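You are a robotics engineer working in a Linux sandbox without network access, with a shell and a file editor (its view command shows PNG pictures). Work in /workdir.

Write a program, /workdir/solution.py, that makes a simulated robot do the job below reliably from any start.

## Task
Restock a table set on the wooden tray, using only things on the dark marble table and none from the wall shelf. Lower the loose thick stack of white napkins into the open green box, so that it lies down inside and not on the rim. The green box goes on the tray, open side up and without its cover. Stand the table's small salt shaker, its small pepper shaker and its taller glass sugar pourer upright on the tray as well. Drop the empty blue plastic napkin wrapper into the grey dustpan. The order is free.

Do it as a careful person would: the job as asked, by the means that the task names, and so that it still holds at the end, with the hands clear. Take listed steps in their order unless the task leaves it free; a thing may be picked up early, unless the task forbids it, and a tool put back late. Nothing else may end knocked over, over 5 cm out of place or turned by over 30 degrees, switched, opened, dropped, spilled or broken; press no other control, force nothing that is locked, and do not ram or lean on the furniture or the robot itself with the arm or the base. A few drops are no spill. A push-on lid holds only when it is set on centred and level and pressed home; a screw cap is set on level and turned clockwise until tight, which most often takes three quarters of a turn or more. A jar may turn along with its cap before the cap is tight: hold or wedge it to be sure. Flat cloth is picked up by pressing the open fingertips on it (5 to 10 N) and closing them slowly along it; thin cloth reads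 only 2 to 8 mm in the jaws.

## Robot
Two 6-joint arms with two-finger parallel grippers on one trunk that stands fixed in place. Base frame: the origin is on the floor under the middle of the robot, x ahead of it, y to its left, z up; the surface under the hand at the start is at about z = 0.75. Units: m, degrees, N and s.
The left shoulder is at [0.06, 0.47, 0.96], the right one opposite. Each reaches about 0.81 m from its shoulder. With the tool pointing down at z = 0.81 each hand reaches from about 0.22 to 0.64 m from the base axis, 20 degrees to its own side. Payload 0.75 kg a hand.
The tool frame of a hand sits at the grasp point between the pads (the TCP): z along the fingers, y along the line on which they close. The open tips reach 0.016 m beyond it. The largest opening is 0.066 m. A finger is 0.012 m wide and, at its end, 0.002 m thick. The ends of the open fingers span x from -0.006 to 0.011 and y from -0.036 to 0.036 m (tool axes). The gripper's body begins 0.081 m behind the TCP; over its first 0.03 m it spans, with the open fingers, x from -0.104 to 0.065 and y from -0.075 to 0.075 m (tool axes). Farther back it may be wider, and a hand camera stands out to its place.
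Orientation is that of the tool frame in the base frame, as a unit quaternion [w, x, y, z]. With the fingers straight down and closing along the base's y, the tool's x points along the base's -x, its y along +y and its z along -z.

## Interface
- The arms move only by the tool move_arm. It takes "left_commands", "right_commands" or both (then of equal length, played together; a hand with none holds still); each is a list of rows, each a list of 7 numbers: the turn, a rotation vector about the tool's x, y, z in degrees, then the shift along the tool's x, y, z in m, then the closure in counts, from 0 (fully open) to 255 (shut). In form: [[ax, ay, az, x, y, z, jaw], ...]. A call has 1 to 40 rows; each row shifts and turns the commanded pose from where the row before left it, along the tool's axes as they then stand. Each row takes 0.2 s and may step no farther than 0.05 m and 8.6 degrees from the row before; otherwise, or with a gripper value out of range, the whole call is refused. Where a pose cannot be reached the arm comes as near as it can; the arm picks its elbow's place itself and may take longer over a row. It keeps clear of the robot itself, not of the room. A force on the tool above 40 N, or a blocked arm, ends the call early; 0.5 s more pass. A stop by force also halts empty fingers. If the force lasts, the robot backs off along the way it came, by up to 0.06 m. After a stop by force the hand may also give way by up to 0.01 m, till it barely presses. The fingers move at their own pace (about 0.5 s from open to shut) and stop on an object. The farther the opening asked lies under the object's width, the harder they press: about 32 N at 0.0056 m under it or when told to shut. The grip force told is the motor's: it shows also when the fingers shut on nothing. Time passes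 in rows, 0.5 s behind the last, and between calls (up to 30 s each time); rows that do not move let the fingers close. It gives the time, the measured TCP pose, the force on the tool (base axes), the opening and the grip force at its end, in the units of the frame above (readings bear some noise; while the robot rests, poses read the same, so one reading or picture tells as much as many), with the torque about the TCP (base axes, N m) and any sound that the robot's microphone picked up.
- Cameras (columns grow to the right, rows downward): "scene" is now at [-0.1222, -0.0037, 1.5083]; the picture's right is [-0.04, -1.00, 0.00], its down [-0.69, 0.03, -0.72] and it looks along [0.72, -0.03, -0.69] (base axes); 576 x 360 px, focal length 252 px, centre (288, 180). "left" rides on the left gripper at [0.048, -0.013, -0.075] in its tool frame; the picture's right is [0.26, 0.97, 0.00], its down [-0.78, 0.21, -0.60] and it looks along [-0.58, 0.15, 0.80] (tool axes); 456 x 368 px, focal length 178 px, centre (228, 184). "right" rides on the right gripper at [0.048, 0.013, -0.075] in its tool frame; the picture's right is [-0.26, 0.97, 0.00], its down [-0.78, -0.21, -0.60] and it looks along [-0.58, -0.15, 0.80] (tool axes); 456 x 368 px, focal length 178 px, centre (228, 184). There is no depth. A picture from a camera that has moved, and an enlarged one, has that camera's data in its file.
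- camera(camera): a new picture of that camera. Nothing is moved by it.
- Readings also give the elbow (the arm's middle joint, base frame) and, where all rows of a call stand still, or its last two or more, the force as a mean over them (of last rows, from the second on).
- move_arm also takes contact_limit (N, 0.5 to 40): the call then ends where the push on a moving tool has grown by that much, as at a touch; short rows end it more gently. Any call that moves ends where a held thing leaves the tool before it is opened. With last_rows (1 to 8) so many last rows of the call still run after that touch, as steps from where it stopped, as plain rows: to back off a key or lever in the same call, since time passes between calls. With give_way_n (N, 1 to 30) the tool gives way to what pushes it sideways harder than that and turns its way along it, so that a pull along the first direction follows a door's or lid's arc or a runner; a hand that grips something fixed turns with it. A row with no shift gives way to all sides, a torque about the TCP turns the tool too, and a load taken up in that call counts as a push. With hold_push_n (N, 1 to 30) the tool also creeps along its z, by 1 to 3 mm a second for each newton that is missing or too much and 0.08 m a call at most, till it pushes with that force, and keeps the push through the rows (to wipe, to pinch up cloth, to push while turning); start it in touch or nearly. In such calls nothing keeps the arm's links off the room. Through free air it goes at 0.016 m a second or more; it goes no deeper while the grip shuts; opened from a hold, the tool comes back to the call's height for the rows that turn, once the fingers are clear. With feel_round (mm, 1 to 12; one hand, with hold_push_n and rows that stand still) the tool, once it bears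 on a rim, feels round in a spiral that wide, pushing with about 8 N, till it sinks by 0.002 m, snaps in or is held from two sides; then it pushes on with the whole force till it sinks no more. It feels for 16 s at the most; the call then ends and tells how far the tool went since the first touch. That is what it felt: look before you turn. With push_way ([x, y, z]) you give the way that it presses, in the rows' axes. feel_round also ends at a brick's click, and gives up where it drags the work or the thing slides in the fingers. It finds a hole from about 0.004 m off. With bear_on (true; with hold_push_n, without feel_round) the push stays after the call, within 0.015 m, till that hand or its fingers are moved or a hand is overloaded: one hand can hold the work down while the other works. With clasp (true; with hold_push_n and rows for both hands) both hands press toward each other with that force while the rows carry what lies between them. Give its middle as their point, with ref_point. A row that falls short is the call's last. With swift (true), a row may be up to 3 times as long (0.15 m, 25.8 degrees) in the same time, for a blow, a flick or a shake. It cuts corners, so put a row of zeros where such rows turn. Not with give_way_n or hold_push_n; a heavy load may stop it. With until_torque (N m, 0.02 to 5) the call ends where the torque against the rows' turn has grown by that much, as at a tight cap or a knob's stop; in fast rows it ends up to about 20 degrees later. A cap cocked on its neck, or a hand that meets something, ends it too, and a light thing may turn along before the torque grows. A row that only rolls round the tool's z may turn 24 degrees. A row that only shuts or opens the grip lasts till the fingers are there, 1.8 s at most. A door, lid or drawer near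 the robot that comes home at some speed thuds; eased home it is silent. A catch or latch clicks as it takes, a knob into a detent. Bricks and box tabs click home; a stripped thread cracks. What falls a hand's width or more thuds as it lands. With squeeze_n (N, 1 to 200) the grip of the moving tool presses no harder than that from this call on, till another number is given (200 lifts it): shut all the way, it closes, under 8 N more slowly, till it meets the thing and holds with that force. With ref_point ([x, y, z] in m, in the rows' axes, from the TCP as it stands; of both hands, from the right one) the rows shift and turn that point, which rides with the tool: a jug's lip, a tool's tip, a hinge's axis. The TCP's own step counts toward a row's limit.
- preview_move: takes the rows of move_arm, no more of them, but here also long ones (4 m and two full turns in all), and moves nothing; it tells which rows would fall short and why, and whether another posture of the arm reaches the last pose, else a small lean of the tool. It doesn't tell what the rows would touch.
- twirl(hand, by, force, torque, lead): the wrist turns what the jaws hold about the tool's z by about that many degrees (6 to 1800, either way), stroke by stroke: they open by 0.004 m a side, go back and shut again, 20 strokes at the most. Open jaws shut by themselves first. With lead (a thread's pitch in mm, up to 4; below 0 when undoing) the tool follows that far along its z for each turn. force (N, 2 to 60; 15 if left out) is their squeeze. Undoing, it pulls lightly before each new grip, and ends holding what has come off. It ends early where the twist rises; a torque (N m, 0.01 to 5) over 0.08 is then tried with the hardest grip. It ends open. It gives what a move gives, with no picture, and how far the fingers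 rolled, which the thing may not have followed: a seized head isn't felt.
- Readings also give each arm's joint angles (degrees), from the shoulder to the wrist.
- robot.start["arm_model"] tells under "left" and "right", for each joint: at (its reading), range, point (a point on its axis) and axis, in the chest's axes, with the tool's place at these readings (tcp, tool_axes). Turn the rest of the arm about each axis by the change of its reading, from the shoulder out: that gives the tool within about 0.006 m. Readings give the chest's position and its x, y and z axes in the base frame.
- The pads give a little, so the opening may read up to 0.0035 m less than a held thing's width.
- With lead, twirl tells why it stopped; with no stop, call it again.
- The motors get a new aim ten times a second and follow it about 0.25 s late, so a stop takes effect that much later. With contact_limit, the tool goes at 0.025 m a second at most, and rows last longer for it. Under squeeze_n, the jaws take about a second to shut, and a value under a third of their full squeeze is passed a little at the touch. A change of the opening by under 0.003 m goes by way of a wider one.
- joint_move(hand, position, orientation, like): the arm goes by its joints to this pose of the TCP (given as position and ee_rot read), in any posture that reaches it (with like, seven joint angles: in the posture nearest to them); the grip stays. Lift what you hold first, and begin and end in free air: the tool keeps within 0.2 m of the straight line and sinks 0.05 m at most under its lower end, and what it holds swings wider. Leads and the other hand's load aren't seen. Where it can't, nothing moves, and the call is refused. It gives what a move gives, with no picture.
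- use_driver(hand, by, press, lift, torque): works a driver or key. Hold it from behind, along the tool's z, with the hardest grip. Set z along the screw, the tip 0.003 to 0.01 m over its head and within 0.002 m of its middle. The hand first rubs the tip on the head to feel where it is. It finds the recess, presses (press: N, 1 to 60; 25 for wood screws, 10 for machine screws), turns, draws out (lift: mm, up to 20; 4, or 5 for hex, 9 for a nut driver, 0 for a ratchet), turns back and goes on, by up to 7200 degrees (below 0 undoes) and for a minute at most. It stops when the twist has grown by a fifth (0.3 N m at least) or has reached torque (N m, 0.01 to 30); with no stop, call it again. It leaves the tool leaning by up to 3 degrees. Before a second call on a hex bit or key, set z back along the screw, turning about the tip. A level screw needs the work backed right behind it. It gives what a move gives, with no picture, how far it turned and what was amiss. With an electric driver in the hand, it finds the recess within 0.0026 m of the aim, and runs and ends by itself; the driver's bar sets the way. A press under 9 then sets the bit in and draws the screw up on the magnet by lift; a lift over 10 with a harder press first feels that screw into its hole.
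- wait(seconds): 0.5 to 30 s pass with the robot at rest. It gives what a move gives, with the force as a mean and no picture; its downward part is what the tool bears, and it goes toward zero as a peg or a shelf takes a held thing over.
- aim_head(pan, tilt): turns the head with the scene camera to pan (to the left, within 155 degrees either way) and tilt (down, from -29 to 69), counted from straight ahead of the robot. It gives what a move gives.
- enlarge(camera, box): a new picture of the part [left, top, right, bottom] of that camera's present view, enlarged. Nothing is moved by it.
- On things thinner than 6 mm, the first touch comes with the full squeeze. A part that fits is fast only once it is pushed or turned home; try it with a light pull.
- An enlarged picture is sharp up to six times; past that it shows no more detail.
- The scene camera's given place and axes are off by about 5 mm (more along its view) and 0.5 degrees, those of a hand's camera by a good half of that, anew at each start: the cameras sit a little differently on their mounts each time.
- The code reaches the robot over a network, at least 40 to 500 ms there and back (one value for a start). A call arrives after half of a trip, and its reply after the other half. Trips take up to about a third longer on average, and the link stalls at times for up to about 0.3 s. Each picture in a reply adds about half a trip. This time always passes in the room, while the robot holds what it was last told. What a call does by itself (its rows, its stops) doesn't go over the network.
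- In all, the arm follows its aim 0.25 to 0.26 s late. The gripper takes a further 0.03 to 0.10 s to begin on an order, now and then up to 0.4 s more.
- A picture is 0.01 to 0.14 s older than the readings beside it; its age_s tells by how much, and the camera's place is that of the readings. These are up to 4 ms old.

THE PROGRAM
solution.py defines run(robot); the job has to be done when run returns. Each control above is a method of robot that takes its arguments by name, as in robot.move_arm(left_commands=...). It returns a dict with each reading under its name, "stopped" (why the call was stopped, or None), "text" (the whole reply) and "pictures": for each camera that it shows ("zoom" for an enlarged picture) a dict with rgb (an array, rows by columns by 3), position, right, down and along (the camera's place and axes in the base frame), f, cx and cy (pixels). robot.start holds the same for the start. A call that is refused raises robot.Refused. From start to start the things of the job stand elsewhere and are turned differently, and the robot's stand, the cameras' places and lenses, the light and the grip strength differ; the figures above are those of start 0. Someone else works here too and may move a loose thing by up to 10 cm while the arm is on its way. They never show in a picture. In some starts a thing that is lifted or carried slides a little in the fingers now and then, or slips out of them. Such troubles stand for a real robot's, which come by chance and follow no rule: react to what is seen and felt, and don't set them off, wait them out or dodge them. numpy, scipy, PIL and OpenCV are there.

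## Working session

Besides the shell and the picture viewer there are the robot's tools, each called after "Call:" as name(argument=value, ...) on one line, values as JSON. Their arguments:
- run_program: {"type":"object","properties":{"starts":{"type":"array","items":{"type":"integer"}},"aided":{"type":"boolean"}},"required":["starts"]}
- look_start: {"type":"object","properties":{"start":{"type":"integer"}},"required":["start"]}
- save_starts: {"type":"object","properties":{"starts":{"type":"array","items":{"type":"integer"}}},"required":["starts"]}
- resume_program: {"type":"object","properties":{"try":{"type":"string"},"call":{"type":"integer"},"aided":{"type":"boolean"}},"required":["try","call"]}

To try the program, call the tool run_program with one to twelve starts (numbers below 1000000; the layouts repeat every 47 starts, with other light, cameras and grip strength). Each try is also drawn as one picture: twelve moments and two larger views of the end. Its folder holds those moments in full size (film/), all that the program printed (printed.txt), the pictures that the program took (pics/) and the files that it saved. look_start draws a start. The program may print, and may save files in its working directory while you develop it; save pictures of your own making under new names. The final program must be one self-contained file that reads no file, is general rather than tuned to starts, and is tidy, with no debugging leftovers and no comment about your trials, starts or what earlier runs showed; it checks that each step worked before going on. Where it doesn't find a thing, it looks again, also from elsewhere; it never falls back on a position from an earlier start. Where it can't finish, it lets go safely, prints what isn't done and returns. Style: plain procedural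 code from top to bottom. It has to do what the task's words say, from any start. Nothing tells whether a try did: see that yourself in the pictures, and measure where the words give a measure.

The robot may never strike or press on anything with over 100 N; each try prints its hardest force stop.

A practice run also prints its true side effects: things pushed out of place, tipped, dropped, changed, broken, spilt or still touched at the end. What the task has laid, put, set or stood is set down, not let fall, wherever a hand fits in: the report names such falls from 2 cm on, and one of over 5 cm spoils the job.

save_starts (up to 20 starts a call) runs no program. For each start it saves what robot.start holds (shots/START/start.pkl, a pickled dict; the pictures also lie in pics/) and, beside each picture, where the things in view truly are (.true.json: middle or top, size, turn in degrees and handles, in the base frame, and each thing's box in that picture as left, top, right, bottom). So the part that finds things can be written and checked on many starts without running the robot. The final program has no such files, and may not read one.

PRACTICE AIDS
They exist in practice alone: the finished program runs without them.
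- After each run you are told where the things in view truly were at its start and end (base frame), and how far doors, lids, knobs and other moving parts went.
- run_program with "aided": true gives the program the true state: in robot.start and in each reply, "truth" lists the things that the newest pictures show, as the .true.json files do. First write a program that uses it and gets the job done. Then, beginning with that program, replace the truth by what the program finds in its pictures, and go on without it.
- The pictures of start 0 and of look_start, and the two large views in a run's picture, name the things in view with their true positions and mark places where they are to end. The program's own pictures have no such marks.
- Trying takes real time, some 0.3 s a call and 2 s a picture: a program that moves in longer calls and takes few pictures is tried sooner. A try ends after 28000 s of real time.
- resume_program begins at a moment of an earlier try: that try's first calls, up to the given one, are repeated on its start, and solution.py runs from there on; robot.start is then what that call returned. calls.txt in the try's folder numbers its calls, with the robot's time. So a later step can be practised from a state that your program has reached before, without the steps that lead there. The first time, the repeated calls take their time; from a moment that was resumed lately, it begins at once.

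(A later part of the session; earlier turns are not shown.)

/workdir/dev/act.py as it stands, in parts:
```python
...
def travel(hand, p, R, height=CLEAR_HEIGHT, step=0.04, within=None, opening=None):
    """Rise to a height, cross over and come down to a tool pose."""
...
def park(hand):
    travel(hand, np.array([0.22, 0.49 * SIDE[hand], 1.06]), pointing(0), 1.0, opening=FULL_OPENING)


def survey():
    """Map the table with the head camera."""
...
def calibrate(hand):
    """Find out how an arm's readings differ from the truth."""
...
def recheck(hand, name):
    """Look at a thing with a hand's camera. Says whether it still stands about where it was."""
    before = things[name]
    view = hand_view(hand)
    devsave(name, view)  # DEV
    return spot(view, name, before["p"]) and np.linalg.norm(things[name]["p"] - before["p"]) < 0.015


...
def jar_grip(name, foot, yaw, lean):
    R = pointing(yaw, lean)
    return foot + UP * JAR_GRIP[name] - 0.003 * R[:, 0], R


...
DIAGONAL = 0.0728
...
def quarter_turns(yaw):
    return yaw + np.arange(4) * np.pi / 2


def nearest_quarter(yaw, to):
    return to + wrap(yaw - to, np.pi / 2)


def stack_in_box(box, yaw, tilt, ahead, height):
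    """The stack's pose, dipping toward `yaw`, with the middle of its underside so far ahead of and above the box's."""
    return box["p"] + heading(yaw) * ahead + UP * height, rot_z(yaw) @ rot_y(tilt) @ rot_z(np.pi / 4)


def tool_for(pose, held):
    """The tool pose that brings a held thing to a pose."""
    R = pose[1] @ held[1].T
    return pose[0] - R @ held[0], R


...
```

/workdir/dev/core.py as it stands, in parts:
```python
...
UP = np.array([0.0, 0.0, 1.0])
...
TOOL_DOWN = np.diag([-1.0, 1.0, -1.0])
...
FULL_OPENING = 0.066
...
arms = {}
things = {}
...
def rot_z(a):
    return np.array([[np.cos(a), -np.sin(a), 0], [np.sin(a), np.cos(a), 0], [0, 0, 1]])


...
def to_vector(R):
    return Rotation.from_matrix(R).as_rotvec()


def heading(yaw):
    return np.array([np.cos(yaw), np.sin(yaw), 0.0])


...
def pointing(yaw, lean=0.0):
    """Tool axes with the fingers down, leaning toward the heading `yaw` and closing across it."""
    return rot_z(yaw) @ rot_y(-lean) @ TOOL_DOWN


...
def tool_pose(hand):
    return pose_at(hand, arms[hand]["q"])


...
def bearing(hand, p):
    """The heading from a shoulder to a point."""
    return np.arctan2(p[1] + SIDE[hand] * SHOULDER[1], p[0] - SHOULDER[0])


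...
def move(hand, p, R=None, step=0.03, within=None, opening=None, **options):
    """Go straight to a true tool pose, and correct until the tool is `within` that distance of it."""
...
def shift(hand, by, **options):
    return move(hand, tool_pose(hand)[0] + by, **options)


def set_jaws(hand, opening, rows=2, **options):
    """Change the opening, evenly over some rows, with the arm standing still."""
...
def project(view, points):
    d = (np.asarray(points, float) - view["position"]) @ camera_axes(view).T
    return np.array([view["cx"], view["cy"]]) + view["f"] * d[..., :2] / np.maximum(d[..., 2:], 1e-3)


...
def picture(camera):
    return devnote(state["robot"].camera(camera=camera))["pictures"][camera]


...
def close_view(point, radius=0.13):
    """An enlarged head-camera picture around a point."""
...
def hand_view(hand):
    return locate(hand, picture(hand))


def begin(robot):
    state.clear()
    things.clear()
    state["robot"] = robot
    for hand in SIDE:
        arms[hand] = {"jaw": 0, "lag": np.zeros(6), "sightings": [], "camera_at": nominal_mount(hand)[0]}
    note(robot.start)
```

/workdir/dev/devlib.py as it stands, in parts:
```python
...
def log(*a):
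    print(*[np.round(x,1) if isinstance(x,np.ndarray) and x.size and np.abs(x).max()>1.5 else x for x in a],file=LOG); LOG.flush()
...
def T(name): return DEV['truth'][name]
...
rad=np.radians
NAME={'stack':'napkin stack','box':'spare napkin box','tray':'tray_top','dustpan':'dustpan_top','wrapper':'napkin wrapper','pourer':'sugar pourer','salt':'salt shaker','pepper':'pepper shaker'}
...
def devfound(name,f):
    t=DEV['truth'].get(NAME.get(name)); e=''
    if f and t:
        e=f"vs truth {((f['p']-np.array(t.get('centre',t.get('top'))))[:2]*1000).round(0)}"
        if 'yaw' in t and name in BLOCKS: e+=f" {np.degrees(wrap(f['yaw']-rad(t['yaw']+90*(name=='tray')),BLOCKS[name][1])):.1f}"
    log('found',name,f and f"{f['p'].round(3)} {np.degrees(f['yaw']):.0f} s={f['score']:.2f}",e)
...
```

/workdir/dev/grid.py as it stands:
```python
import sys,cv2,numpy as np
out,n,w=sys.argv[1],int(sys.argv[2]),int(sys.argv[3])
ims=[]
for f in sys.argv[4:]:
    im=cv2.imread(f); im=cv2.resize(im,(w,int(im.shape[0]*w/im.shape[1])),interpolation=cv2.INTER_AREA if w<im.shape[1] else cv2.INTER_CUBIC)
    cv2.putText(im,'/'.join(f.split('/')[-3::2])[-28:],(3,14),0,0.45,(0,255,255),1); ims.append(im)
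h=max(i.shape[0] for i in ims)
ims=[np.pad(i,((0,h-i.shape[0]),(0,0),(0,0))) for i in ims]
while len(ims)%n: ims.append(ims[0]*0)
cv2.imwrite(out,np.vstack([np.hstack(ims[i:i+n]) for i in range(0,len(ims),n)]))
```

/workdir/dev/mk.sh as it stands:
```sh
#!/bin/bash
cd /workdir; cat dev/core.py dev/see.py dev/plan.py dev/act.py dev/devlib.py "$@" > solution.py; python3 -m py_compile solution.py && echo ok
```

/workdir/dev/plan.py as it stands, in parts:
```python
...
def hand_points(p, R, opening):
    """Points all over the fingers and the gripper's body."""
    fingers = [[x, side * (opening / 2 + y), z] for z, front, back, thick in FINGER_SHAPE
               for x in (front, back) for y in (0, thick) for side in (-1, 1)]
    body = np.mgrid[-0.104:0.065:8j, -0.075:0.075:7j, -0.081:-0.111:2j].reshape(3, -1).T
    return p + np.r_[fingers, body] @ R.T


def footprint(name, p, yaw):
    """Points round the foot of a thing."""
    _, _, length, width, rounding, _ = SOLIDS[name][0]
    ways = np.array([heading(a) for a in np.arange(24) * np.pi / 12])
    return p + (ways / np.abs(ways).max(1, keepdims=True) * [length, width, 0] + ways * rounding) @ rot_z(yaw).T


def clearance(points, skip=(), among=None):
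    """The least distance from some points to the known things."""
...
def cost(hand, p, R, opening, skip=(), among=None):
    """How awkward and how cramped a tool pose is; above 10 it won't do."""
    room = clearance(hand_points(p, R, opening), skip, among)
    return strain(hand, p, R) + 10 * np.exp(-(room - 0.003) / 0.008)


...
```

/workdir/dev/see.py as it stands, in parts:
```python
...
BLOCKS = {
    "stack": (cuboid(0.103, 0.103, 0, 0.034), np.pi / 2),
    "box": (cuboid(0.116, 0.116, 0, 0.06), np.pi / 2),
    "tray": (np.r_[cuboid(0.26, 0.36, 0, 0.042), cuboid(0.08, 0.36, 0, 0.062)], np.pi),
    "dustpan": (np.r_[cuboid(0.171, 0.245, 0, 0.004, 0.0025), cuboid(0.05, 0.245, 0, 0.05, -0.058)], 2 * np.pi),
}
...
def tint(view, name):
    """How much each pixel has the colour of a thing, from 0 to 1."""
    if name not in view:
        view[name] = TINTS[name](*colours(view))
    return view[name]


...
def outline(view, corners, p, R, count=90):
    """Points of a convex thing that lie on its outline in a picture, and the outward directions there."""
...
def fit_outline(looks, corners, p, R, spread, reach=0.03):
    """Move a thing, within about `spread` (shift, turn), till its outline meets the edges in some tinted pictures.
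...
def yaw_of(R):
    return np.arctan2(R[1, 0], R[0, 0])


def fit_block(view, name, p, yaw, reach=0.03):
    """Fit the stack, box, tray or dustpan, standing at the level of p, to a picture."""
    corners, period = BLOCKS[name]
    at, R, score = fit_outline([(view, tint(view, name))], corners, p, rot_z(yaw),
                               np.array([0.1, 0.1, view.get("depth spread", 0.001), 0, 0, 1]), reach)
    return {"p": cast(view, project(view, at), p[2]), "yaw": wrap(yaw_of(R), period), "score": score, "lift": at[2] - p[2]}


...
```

```bash
cd /workdir; for s in 7 15; do grep -E ">>|STOP|sound" runs/013_start$s/log.txt | cut -c1-170; done; python3 dev/grid.py dev/g.png 3 500 $(ls runs/013_start7/pics/*zoom.png | tail -3) $(ls runs/013_start15/pics/*zoom.png | tail -3)
```

```text
>> WRAP -85 (-0.01, -0.02) 0.752 None
>> wrapper [0.523, 0.466, 0.879] 0.917 open 0.0016
>> WRAP 0 (0, -0.055) 0.752 None
>> wrapper [0.525, 0.439, 0.868] 0.929 open 0.0018
>> WRAP 0 (0, 0) 0.753 7
>> wrapper [0.524, 0.437, 0.887] 0.948 open 0.002
>> TRY 0 0.771 0.026
>> closed open 0.0368 c-tcp [54. -1. -5.] top-cz 18
>> lifted open 0.0335 c-tcp [55. -1. -5.] top-cz 19
>> carried open 0.0334 c-tcp [55. -0. -4.] top-cz 19
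[68] t=108.5 l p=[0.2991 0.2784 0.8795] err=[-0.9 -1.6 -1.5] rot=0.5 F=[-6.  3. -1.] open=0.0002 grip=23.3 STOP stopped in row 4 (left hand): the held thing left the tool
>> carried open 0.0002 c-tcp [  28.   -2. -112.] top-cz 17
>> TRY 17 0.77 0.03
>> closed open 0.0389 c-tcp [51. -0. -4.] top-cz 18
>> lifted open 0.0375 c-tcp [53. -0.  1.] top-cz 23
>> carried open 0.0375 c-tcp [53.  0.  1.] top-cz 24
>> carried open 0.0374 c-tcp [53. -1.  1.] top-cz 24
>> carried open 0.0373 c-tcp [53.  1.  1.] top-cz 24
[93] t=139.5 l p=[0.307  0.2762 0.792 ] err=[ 7.  -3.8 19. ] rot=1.0 F=[-4.  2. -8.] open=0.0 grip=23.4 STOP stopped in row 12 (left hand): the held thing left the tool; 
>> TRY 28 0.769 0.03
[103] t=154.1 l p=[0.2759 0.285  0.7683] err=[-7.   2.9 -0.7] rot=1.2 F=[-2.  2.  7.] open=0.0658 grip=0.1 STOP stopped in row 3 (left hand): the force on the tool passed
>> closed open 0.0 c-tcp [50.  2. 29.] top-cz 48
[106] t=157.9 l p=[0.2822 0.2846 0.7683] err=[-17.8   4.6  -2.7] rot=1.4 F=[-1.  4.  5.] open=0.0 grip=0.1 STOP stopped in row 4 (left hand): the force on the tool passed
>> lifted open 0.0 c-tcp [ 37.  -3. -18.] top-cz 48
>> carried open 0.0 c-tcp [ 27.  -4. -82.] top-cz 48
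>> carried open 0.0 c-tcp [ 27.  -6. -81.] top-cz 48
>> carried open 0.0 c-tcp [ 27.  -4. -80.] top-cz 48
>> TRY 17 0.778 0.03
>> closed open 0.0 c-tcp [40. -2. 19.] top-cz 48
>> lifted open 0.0 c-tcp [ 28.  -8. -70.] top-cz 48
>> carried open 0.0 c-tcp [ 27.  -5. -91.] top-cz 48
>> carried open 0.0 c-tcp [ 27.  -4. -90.] top-cz 48
>> carried open 0.0 c-tcp [ 27.  -5. -89.] top-cz 48
>> TRY 0 0.781 0.024
>> closed open 0.0 c-tcp [46. -1. 16.] top-cz 48
>> lifted open 0.0 c-tcp [ 28.  -8. -73.] top-cz 48
>> carried open 0.0 c-tcp [ 27.  -5. -92.] top-cz 48
>> carried open 0.0 c-tcp [ 27.  -5. -94.] top-cz 48
>> carried open 0.0 c-tcp [ 27.  -6. -92.] top-cz 48
>> WRAP -85 (-0.01, -0.02) 0.752 None
>> wrapper [0.572, 0.468, 0.86] 0.917 open 0.0012
>> WRAP 0 (0, -0.055) 0.752 None
>> wrapper [0.557, 0.46, 0.847] 0.9 open 0.0039
>> WRAP 0 (0, 0) 0.753 7
>> wrapper [0.552, 0.447, 0.878] 0.915 open 0.0019
>> TRY 0 0.771 0.026
>> closed open 0.0341 c-tcp [45.  1. -3.] top-cz 19
>> lifted open 0.0336 c-tcp [46.  0. -1.] top-cz 19
[68] t=121.3 l p=[0.2984 0.154  0.8735] err=[-1.6 24.  -7.5] rot=1.1 F=[ 10. -13.  -3.] open=0.0 grip=22.3 STOP stopped in row 6 (left hand): the held thing left the tool
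>> carried open 0.0 c-tcp [  48.   15. -106.] top-cz 17
>> TRY 17 0.77 0.03
>> closed open 0.0 c-tcp [41. -1. -5.] top-cz 17
>> lifted open 0.0 c-tcp [112.  49. -92.] top-cz 17
>> carried open 0.0 c-tcp [ 114.   51. -115.] top-cz 17
>> carried open 0.0 c-tcp [ 113.   52. -111.] top-cz 17
>> carried open 0.0 c-tcp [ 111.   53. -116.] top-cz 17
>> TRY 28 0.769 0.03
>> closed open 0.0001 c-tcp [40. -4. -2.] top-cz 17
>> lifted open 0.0001 c-tcp [115.  48. -92.] top-cz 17
>> carried open 0.0001 c-tcp [ 111.   52. -116.] top-cz 17
>> carried open 0.0001 c-tcp [ 114.   51. -111.] top-cz 17
>> carried open 0.0001 c-tcp [ 115.   52. -114.] top-cz 17
>> TRY 17 0.778 0.03
>> closed open 0.0 c-tcp [ 41.   0. -12.] top-cz 17
>> lifted open 0.0 c-tcp [ 114.   48. -101.] top-cz 17
>> carried open 0.0 c-tcp [ 110.   50. -119.] top-cz 17
>> carried open 0.0 c-tcp [ 116.   52. -124.] top-cz 17
>> carried open 0.0 c-tcp [ 109.   56. -122.] top-cz 17
>> TRY 0 0.781 0.024
>> closed open 0.0001 c-tcp [ 48.  -1. -13.] top-cz 17
>> lifted open 0.0001 c-tcp [ 113.   49. -104.] top-cz 17
>> carried open 0.0001 c-tcp [ 113.   51. -123.] top-cz 17
>> carried open 0.0001 c-tcp [ 112.   54. -125.] top-cz 17
>> carried open 0.0001 c-tcp [ 113.   53. -125.] top-cz 17
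```

View /workdir/dev/g.png

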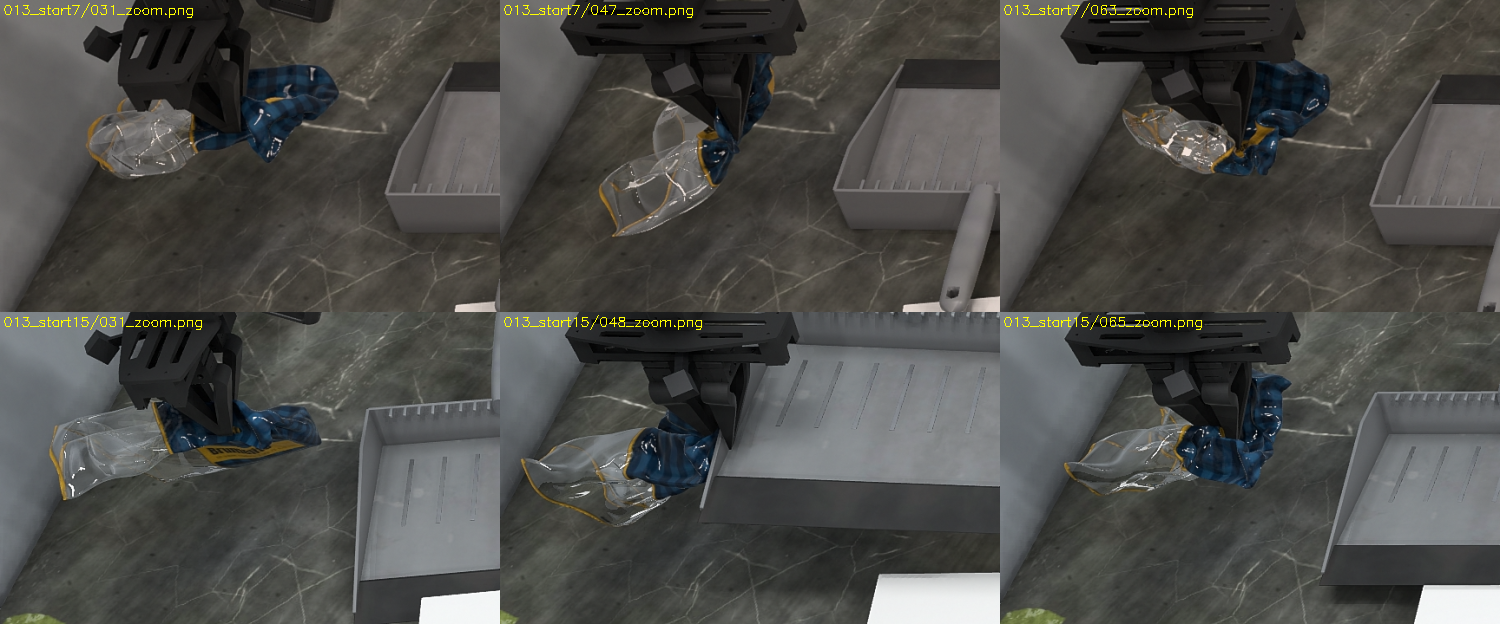

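```bash
cd /workdir
cat > dev/exp10.py <<'E'
def rel(n,tag):
    picture('right'); t=T(NAME[n]); p,R=tool_pose('right'); c=np.array(t['centre'])
    log('>>',tag,'t',DEV['t'],'open',arms['right']['opening'],'c-tcp',(rot_z(-yaw_of(R@TOOL_DOWN))@(c-p)*1000).round(0),'tilt',t['tilt'])
def run(robot):
    begin(robot); survey(); calibrate('right'); h='right'
    for name in('pourer','salt'):
        yaw=bearing(h,things[name]['p'])
        for k in range(3):
            p,R=jar_grip(name,things[name]['p'],yaw,0); travel(h,p+UP*.09,R,opening=.066)
            if recheck(h,name): break
            log('>> moved',name)
        p,R=jar_grip(name,things[name]['p'],yaw,0); move(h,p+UP*.03,R,within=.002); move(h,p,R,step=.008,within=.003); set_jaws(h,0,4,squeeze_n=200); rel(name,name+' closed')
        lost=move(h,p+UP*.12,R,step=.02); rel(name,'lifted')
        for k in range(5):
            if lost: break
            lost=move(h,p+UP*.13+[0,.15,0],R,step=.02) or move(h,p+UP*.13,R,step=.045); rel(name,'carried')
        if not lost: move(h,p,R,step=.01)
        set_jaws(h,.066); shift(h,UP*.1)
E
dev/mk.sh dev/exp10.py
```

```text
ok
```

Call:
run_program(starts=[7,15,10,11,12,13], aided=true)

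```text
start 7: the program ran to its end; ended at 97 s after 68 calls; force stops 0; side effects: none; picture: runs/014_start7/film.png
truly, at the start (base frame, m): napkin stack middle [0.37, 0.23, 0.767]; spare napkin box top [0.296, 0.044, 0.753], turned 88.0 degrees; spare napkin box middle [0.296, 0.044, 0.78], turned 88.0 degrees; tray top [0.56, -0.09, 0.759], turned -90.0 degrees; salt shaker middle [0.306, -0.11, 0.794], turned -172.0 degrees; pepper shaker middle [0.311, -0.193, 0.794], turned 174.0 degrees; sugar pourer middle [0.444, -0.406, 0.817], turned -15.0 degrees; napkin wrapper middle [0.533, 0.471, 0.763]; dustpan top [0.6, 0.24, 0.755], turned 0.0 degrees; dustpan middle [0.562, 0.24, 0.782], turned 0.0 degrees; wooden tray middle [0.56, -0.09, 0.781], turned -90.0 degrees
truly, at the end (base frame, m): napkin stack middle [0.37, 0.23, 0.767]; spare napkin box top [0.296, 0.044, 0.753], turned 88.0 degrees; spare napkin box middle [0.296, 0.044, 0.78], turned 88.0 degrees; tray top [0.56, -0.09, 0.759], turned -90.0 degrees; salt shaker middle [0.308, -0.11, 0.794], turned -175.0 degrees; pepper shaker middle [0.311, -0.193, 0.794], turned 174.0 degrees; sugar pourer middle [0.446, -0.408, 0.817], turned -15.0 degrees; napkin wrapper middle [0.533, 0.471, 0.763]; dustpan top [0.6, 0.24, 0.755], turned 0.0 degrees; wooden tray middle [0.56, -0.09, 0.781], turned -90.0 degrees; standing paper napkin middle [0.599, -0.44, 0.84], its own corners [[0.598, -0.408, 0.79], [0.603, -0.472, 0.79], [0.605, -0.482, 0.888], [0.592, -0.398, 0.888]], 8% lying open

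start 15: the program ran to its end; ended at 115 s after 74 calls; force stops 0; side effects: none; picture: runs/014_start15/film.png
truly, at the start (base frame, m): napkin stack middle [0.42, 0.23, 0.767]; spare napkin box top [0.311, 0.001, 0.753], turned 83.0 degrees; spare napkin box middle [0.311, 0.001, 0.78], turned 83.0 degrees; tray top [0.61, -0.09, 0.759], turned -90.0 degrees; salt shaker middle [0.363, -0.133, 0.794], turned 110.0 degrees; pepper shaker middle [0.379, -0.323, 0.794], turned 98.0 degrees; sugar pourer middle [0.46, -0.43, 0.817], turned -32.0 degrees; napkin wrapper middle [0.583, 0.471, 0.763]; dustpan top [0.609, 0.244, 0.755], turned -174.0 degrees; wooden tray middle [0.61, -0.09, 0.781], turned -90.0 degrees; dustpan middle [0.647, 0.248, 0.782], turned -174.0 degrees
truly, at the end (base frame, m): napkin stack middle [0.42, 0.23, 0.767]; spare napkin box top [0.311, 0.001, 0.753], turned 83.0 degrees; spare napkin box middle [0.311, 0.001, 0.78], turned 83.0 degrees; tray top [0.61, -0.09, 0.759], turned -90.0 degrees; salt shaker middle [0.364, -0.13, 0.794], turned 109.0 degrees; pepper shaker middle [0.379, -0.323, 0.794], turned 98.0 degrees; sugar pourer middle [0.461, -0.43, 0.817], turned -30.0 degrees; napkin wrapper middle [0.583, 0.471, 0.763]; dustpan top [0.609, 0.244, 0.755], turned -174.0 degrees; wooden tray middle [0.61, -0.09, 0.781], turned -90.0 degrees; standing paper napkin middle [0.649, -0.44, 0.84], its own corners [[0.648, -0.408, 0.79], [0.653, -0.472, 0.79], [0.655, -0.482, 0.888], [0.642, -0.398, 0.888]], 8% lying open; full napkin box middle [0.65, -0.44, 0.785], turned -82.0 degrees

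start 10: the program ran to its end; ended at 99 s after 70 calls; force stops 0; side effects: none; picture: runs/014_start10/film.png
truly, at the start (base frame, m): napkin stack middle [0.42, 0.23, 0.767]; spare napkin box top [0.341, 0.089, 0.753], turned 61.0 degrees; spare napkin box middle [0.341, 0.089, 0.78], turned 61.0 degrees; tray top [0.617, -0.141, 0.759], turned 84.0 degrees; salt shaker middle [0.331, -0.039, 0.794], turned 72.0 degrees; pepper shaker middle [0.285, -0.291, 0.794], turned -109.0 degrees; sugar pourer middle [0.373, -0.299, 0.817], turned 180.0 degrees; napkin wrapper middle [0.583, 0.471, 0.763]; dustpan top [0.65, 0.24, 0.755], turned 0.0 degrees; wooden tray middle [0.617, -0.141, 0.781], turned 84.0 degrees
truly, at the end (base frame, m): napkin stack middle [0.42, 0.23, 0.767]; spare napkin box top [0.341, 0.089, 0.753], turned 61.0 degrees; spare napkin box middle [0.341, 0.089, 0.78], turned 61.0 degrees; tray top [0.617, -0.141, 0.759], turned 84.0 degrees; salt shaker middle [0.331, -0.036, 0.794], turned 70.0 degrees; pepper shaker middle [0.285, -0.291, 0.794], turned -109.0 degrees; sugar pourer middle [0.375, -0.301, 0.817], turned 174.0 degrees; napkin wrapper middle [0.583, 0.471, 0.763]; dustpan top [0.65, 0.24, 0.755], turned 0.0 degrees; wooden tray middle [0.617, -0.141, 0.781], turned 84.0 degrees

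start 11: the program ran to its end; ended at 107 s after 74 calls; force stops 0; side effects: none; picture: runs/014_start11/film.png
truly, at the start (base frame, m): napkin stack middle [0.42, 0.23, 0.767]; spare napkin box top [0.352, 0.018, 0.753], turned 54.0 degrees; spare napkin box middle [0.352, 0.018, 0.78], turned 54.0 degrees; tray top [0.632, -0.106, 0.759], turned 100.0 degrees; salt shaker middle [0.28, -0.117, 0.794], turned 180.0 degrees; pepper shaker middle [0.367, -0.169, 0.794], turned -127.0 degrees; sugar pourer middle [0.326, -0.279, 0.817], turned 125.0 degrees; napkin wrapper middle [0.583, 0.471, 0.763]; dustpan top [0.65, 0.24, 0.755], turned 0.0 degrees; wooden tray middle [0.632, -0.106, 0.781], turned 100.0 degrees; dustpan middle [0.612, 0.24, 0.782], turned 0.0 degrees
truly, at the end (base frame, m): napkin stack middle [0.42, 0.23, 0.767]; spare napkin box top [0.352, 0.018, 0.753], turned 54.0 degrees; spare napkin box middle [0.352, 0.018, 0.78], turned 54.0 degrees; tray top [0.632, -0.106, 0.759], turned 100.0 degrees; salt shaker middle [0.282, -0.122, 0.794], turned -179.0 degrees; pepper shaker middle [0.367, -0.169, 0.794], turned -127.0 degrees; sugar pourer middle [0.327, -0.284, 0.817], turned 125.0 degrees; napkin wrapper middle [0.583, 0.471, 0.763]; dustpan top [0.65, 0.24, 0.755], turned 0.0 degrees; wooden tray middle [0.632, -0.106, 0.781], turned 100.0 degrees

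start 12: the program ran to its end; ended at 121 s after 70 calls; force stops 0; side effects: none; picture: runs/014_start12/film.png
truly, at the start (base frame, m): napkin stack middle [0.32, 0.23, 0.767]; spare napkin box top [0.255, 0.103, 0.753], turned 176.0 degrees; spare napkin box middle [0.255, 0.103, 0.78], turned 176.0 degrees; tray top [0.51, -0.09, 0.759], turned -90.0 degrees; salt shaker middle [0.3, -0.094, 0.794], turned 90.0 degrees; pepper shaker middle [0.364, -0.346, 0.794], turned -1.0 degrees; sugar pourer middle [0.263, -0.399, 0.817], turned -157.0 degrees; napkin wrapper middle [0.483, 0.471, 0.763]; dustpan top [0.55, 0.24, 0.755], turned 0.0 degrees; wooden tray middle [0.51, -0.09, 0.781], turned -90.0 degrees; dustpan middle [0.512, 0.24, 0.782], turned 0.0 degrees; standing paper napkin middle [0.549, -0.44, 0.84], its own corners [[0.548, -0.408, 0.79], [0.553, -0.472, 0.79], [0.555, -0.482, 0.888], [0.542, -0.398, 0.888]], 8% lying open
truly, at the end (base frame, m): napkin stack middle [0.32, 0.23, 0.767]; spare napkin box top [0.255, 0.103, 0.753], turned 176.0 degrees; spare napkin box middle [0.255, 0.103, 0.78], turned 176.0 degrees; salt shaker middle [0.302, -0.097, 0.794], turned 90.0 degrees; pepper shaker middle [0.364, -0.346, 0.794], turned -1.0 degrees; sugar pourer middle [0.264, -0.401, 0.817], turned -157.0 degrees; napkin wrapper middle [0.483, 0.471, 0.763]; dustpan top [0.55, 0.24, 0.755], turned 0.0 degrees; wooden tray middle [0.51, -0.09, 0.781], turned -90.0 degrees; standing paper napkin middle [0.549, -0.44, 0.84], its own corners [[0.548, -0.408, 0.79], [0.553, -0.472, 0.79], [0.555, -0.482, 0.888], [0.542, -0.398, 0.888]], 8% lying open; full napkin box middle [0.55, -0.44, 0.785], turned -82.0 degrees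; dustpan middle [0.512, 0.24, 0.782], turned 0.0 degrees

start 13: the program ran to its end; ended at 125 s after 69 calls; force stops 0; side effects: none; picture: runs/014_start13/film.png
truly, at the start (base frame, m): napkin stack middle [0.42, 0.23, 0.767]; spare napkin box top [0.338, 0.081, 0.753], turned -35.0 degrees; spare napkin box middle [0.338, 0.081, 0.78], turned -35.0 degrees; tray top [0.582, -0.096, 0.759], turned -88.0 degrees; salt shaker middle [0.287, -0.098, 0.794], turned 155.0 degrees; pepper shaker middle [0.381, -0.242, 0.794], turned 118.0 degrees; sugar pourer middle [0.413, -0.444, 0.817], turned 20.0 degrees; napkin wrapper middle [0.583, 0.471, 0.763]; dustpan top [0.65, 0.24, 0.755], turned 0.0 degrees
truly, at the end (base frame, m): napkin stack middle [0.42, 0.23, 0.767]; spare napkin box top [0.338, 0.081, 0.753], turned -35.0 degrees; spare napkin box middle [0.338, 0.081, 0.78], turned -35.0 degrees; tray top [0.582, -0.096, 0.759], turned -88.0 degrees; salt shaker middle [0.287, -0.096, 0.794], turned 158.0 degrees; pepper shaker middle [0.381, -0.242, 0.794], turned 118.0 degrees; sugar pourer middle [0.415, -0.446, 0.817], turned 20.0 degrees; napkin wrapper middle [0.583, 0.471, 0.763]; dustpan top [0.65, 0.24, 0.755], turned 0.0 degrees; wooden tray middle [0.582, -0.096, 0.781], turned -88.0 degrees
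```

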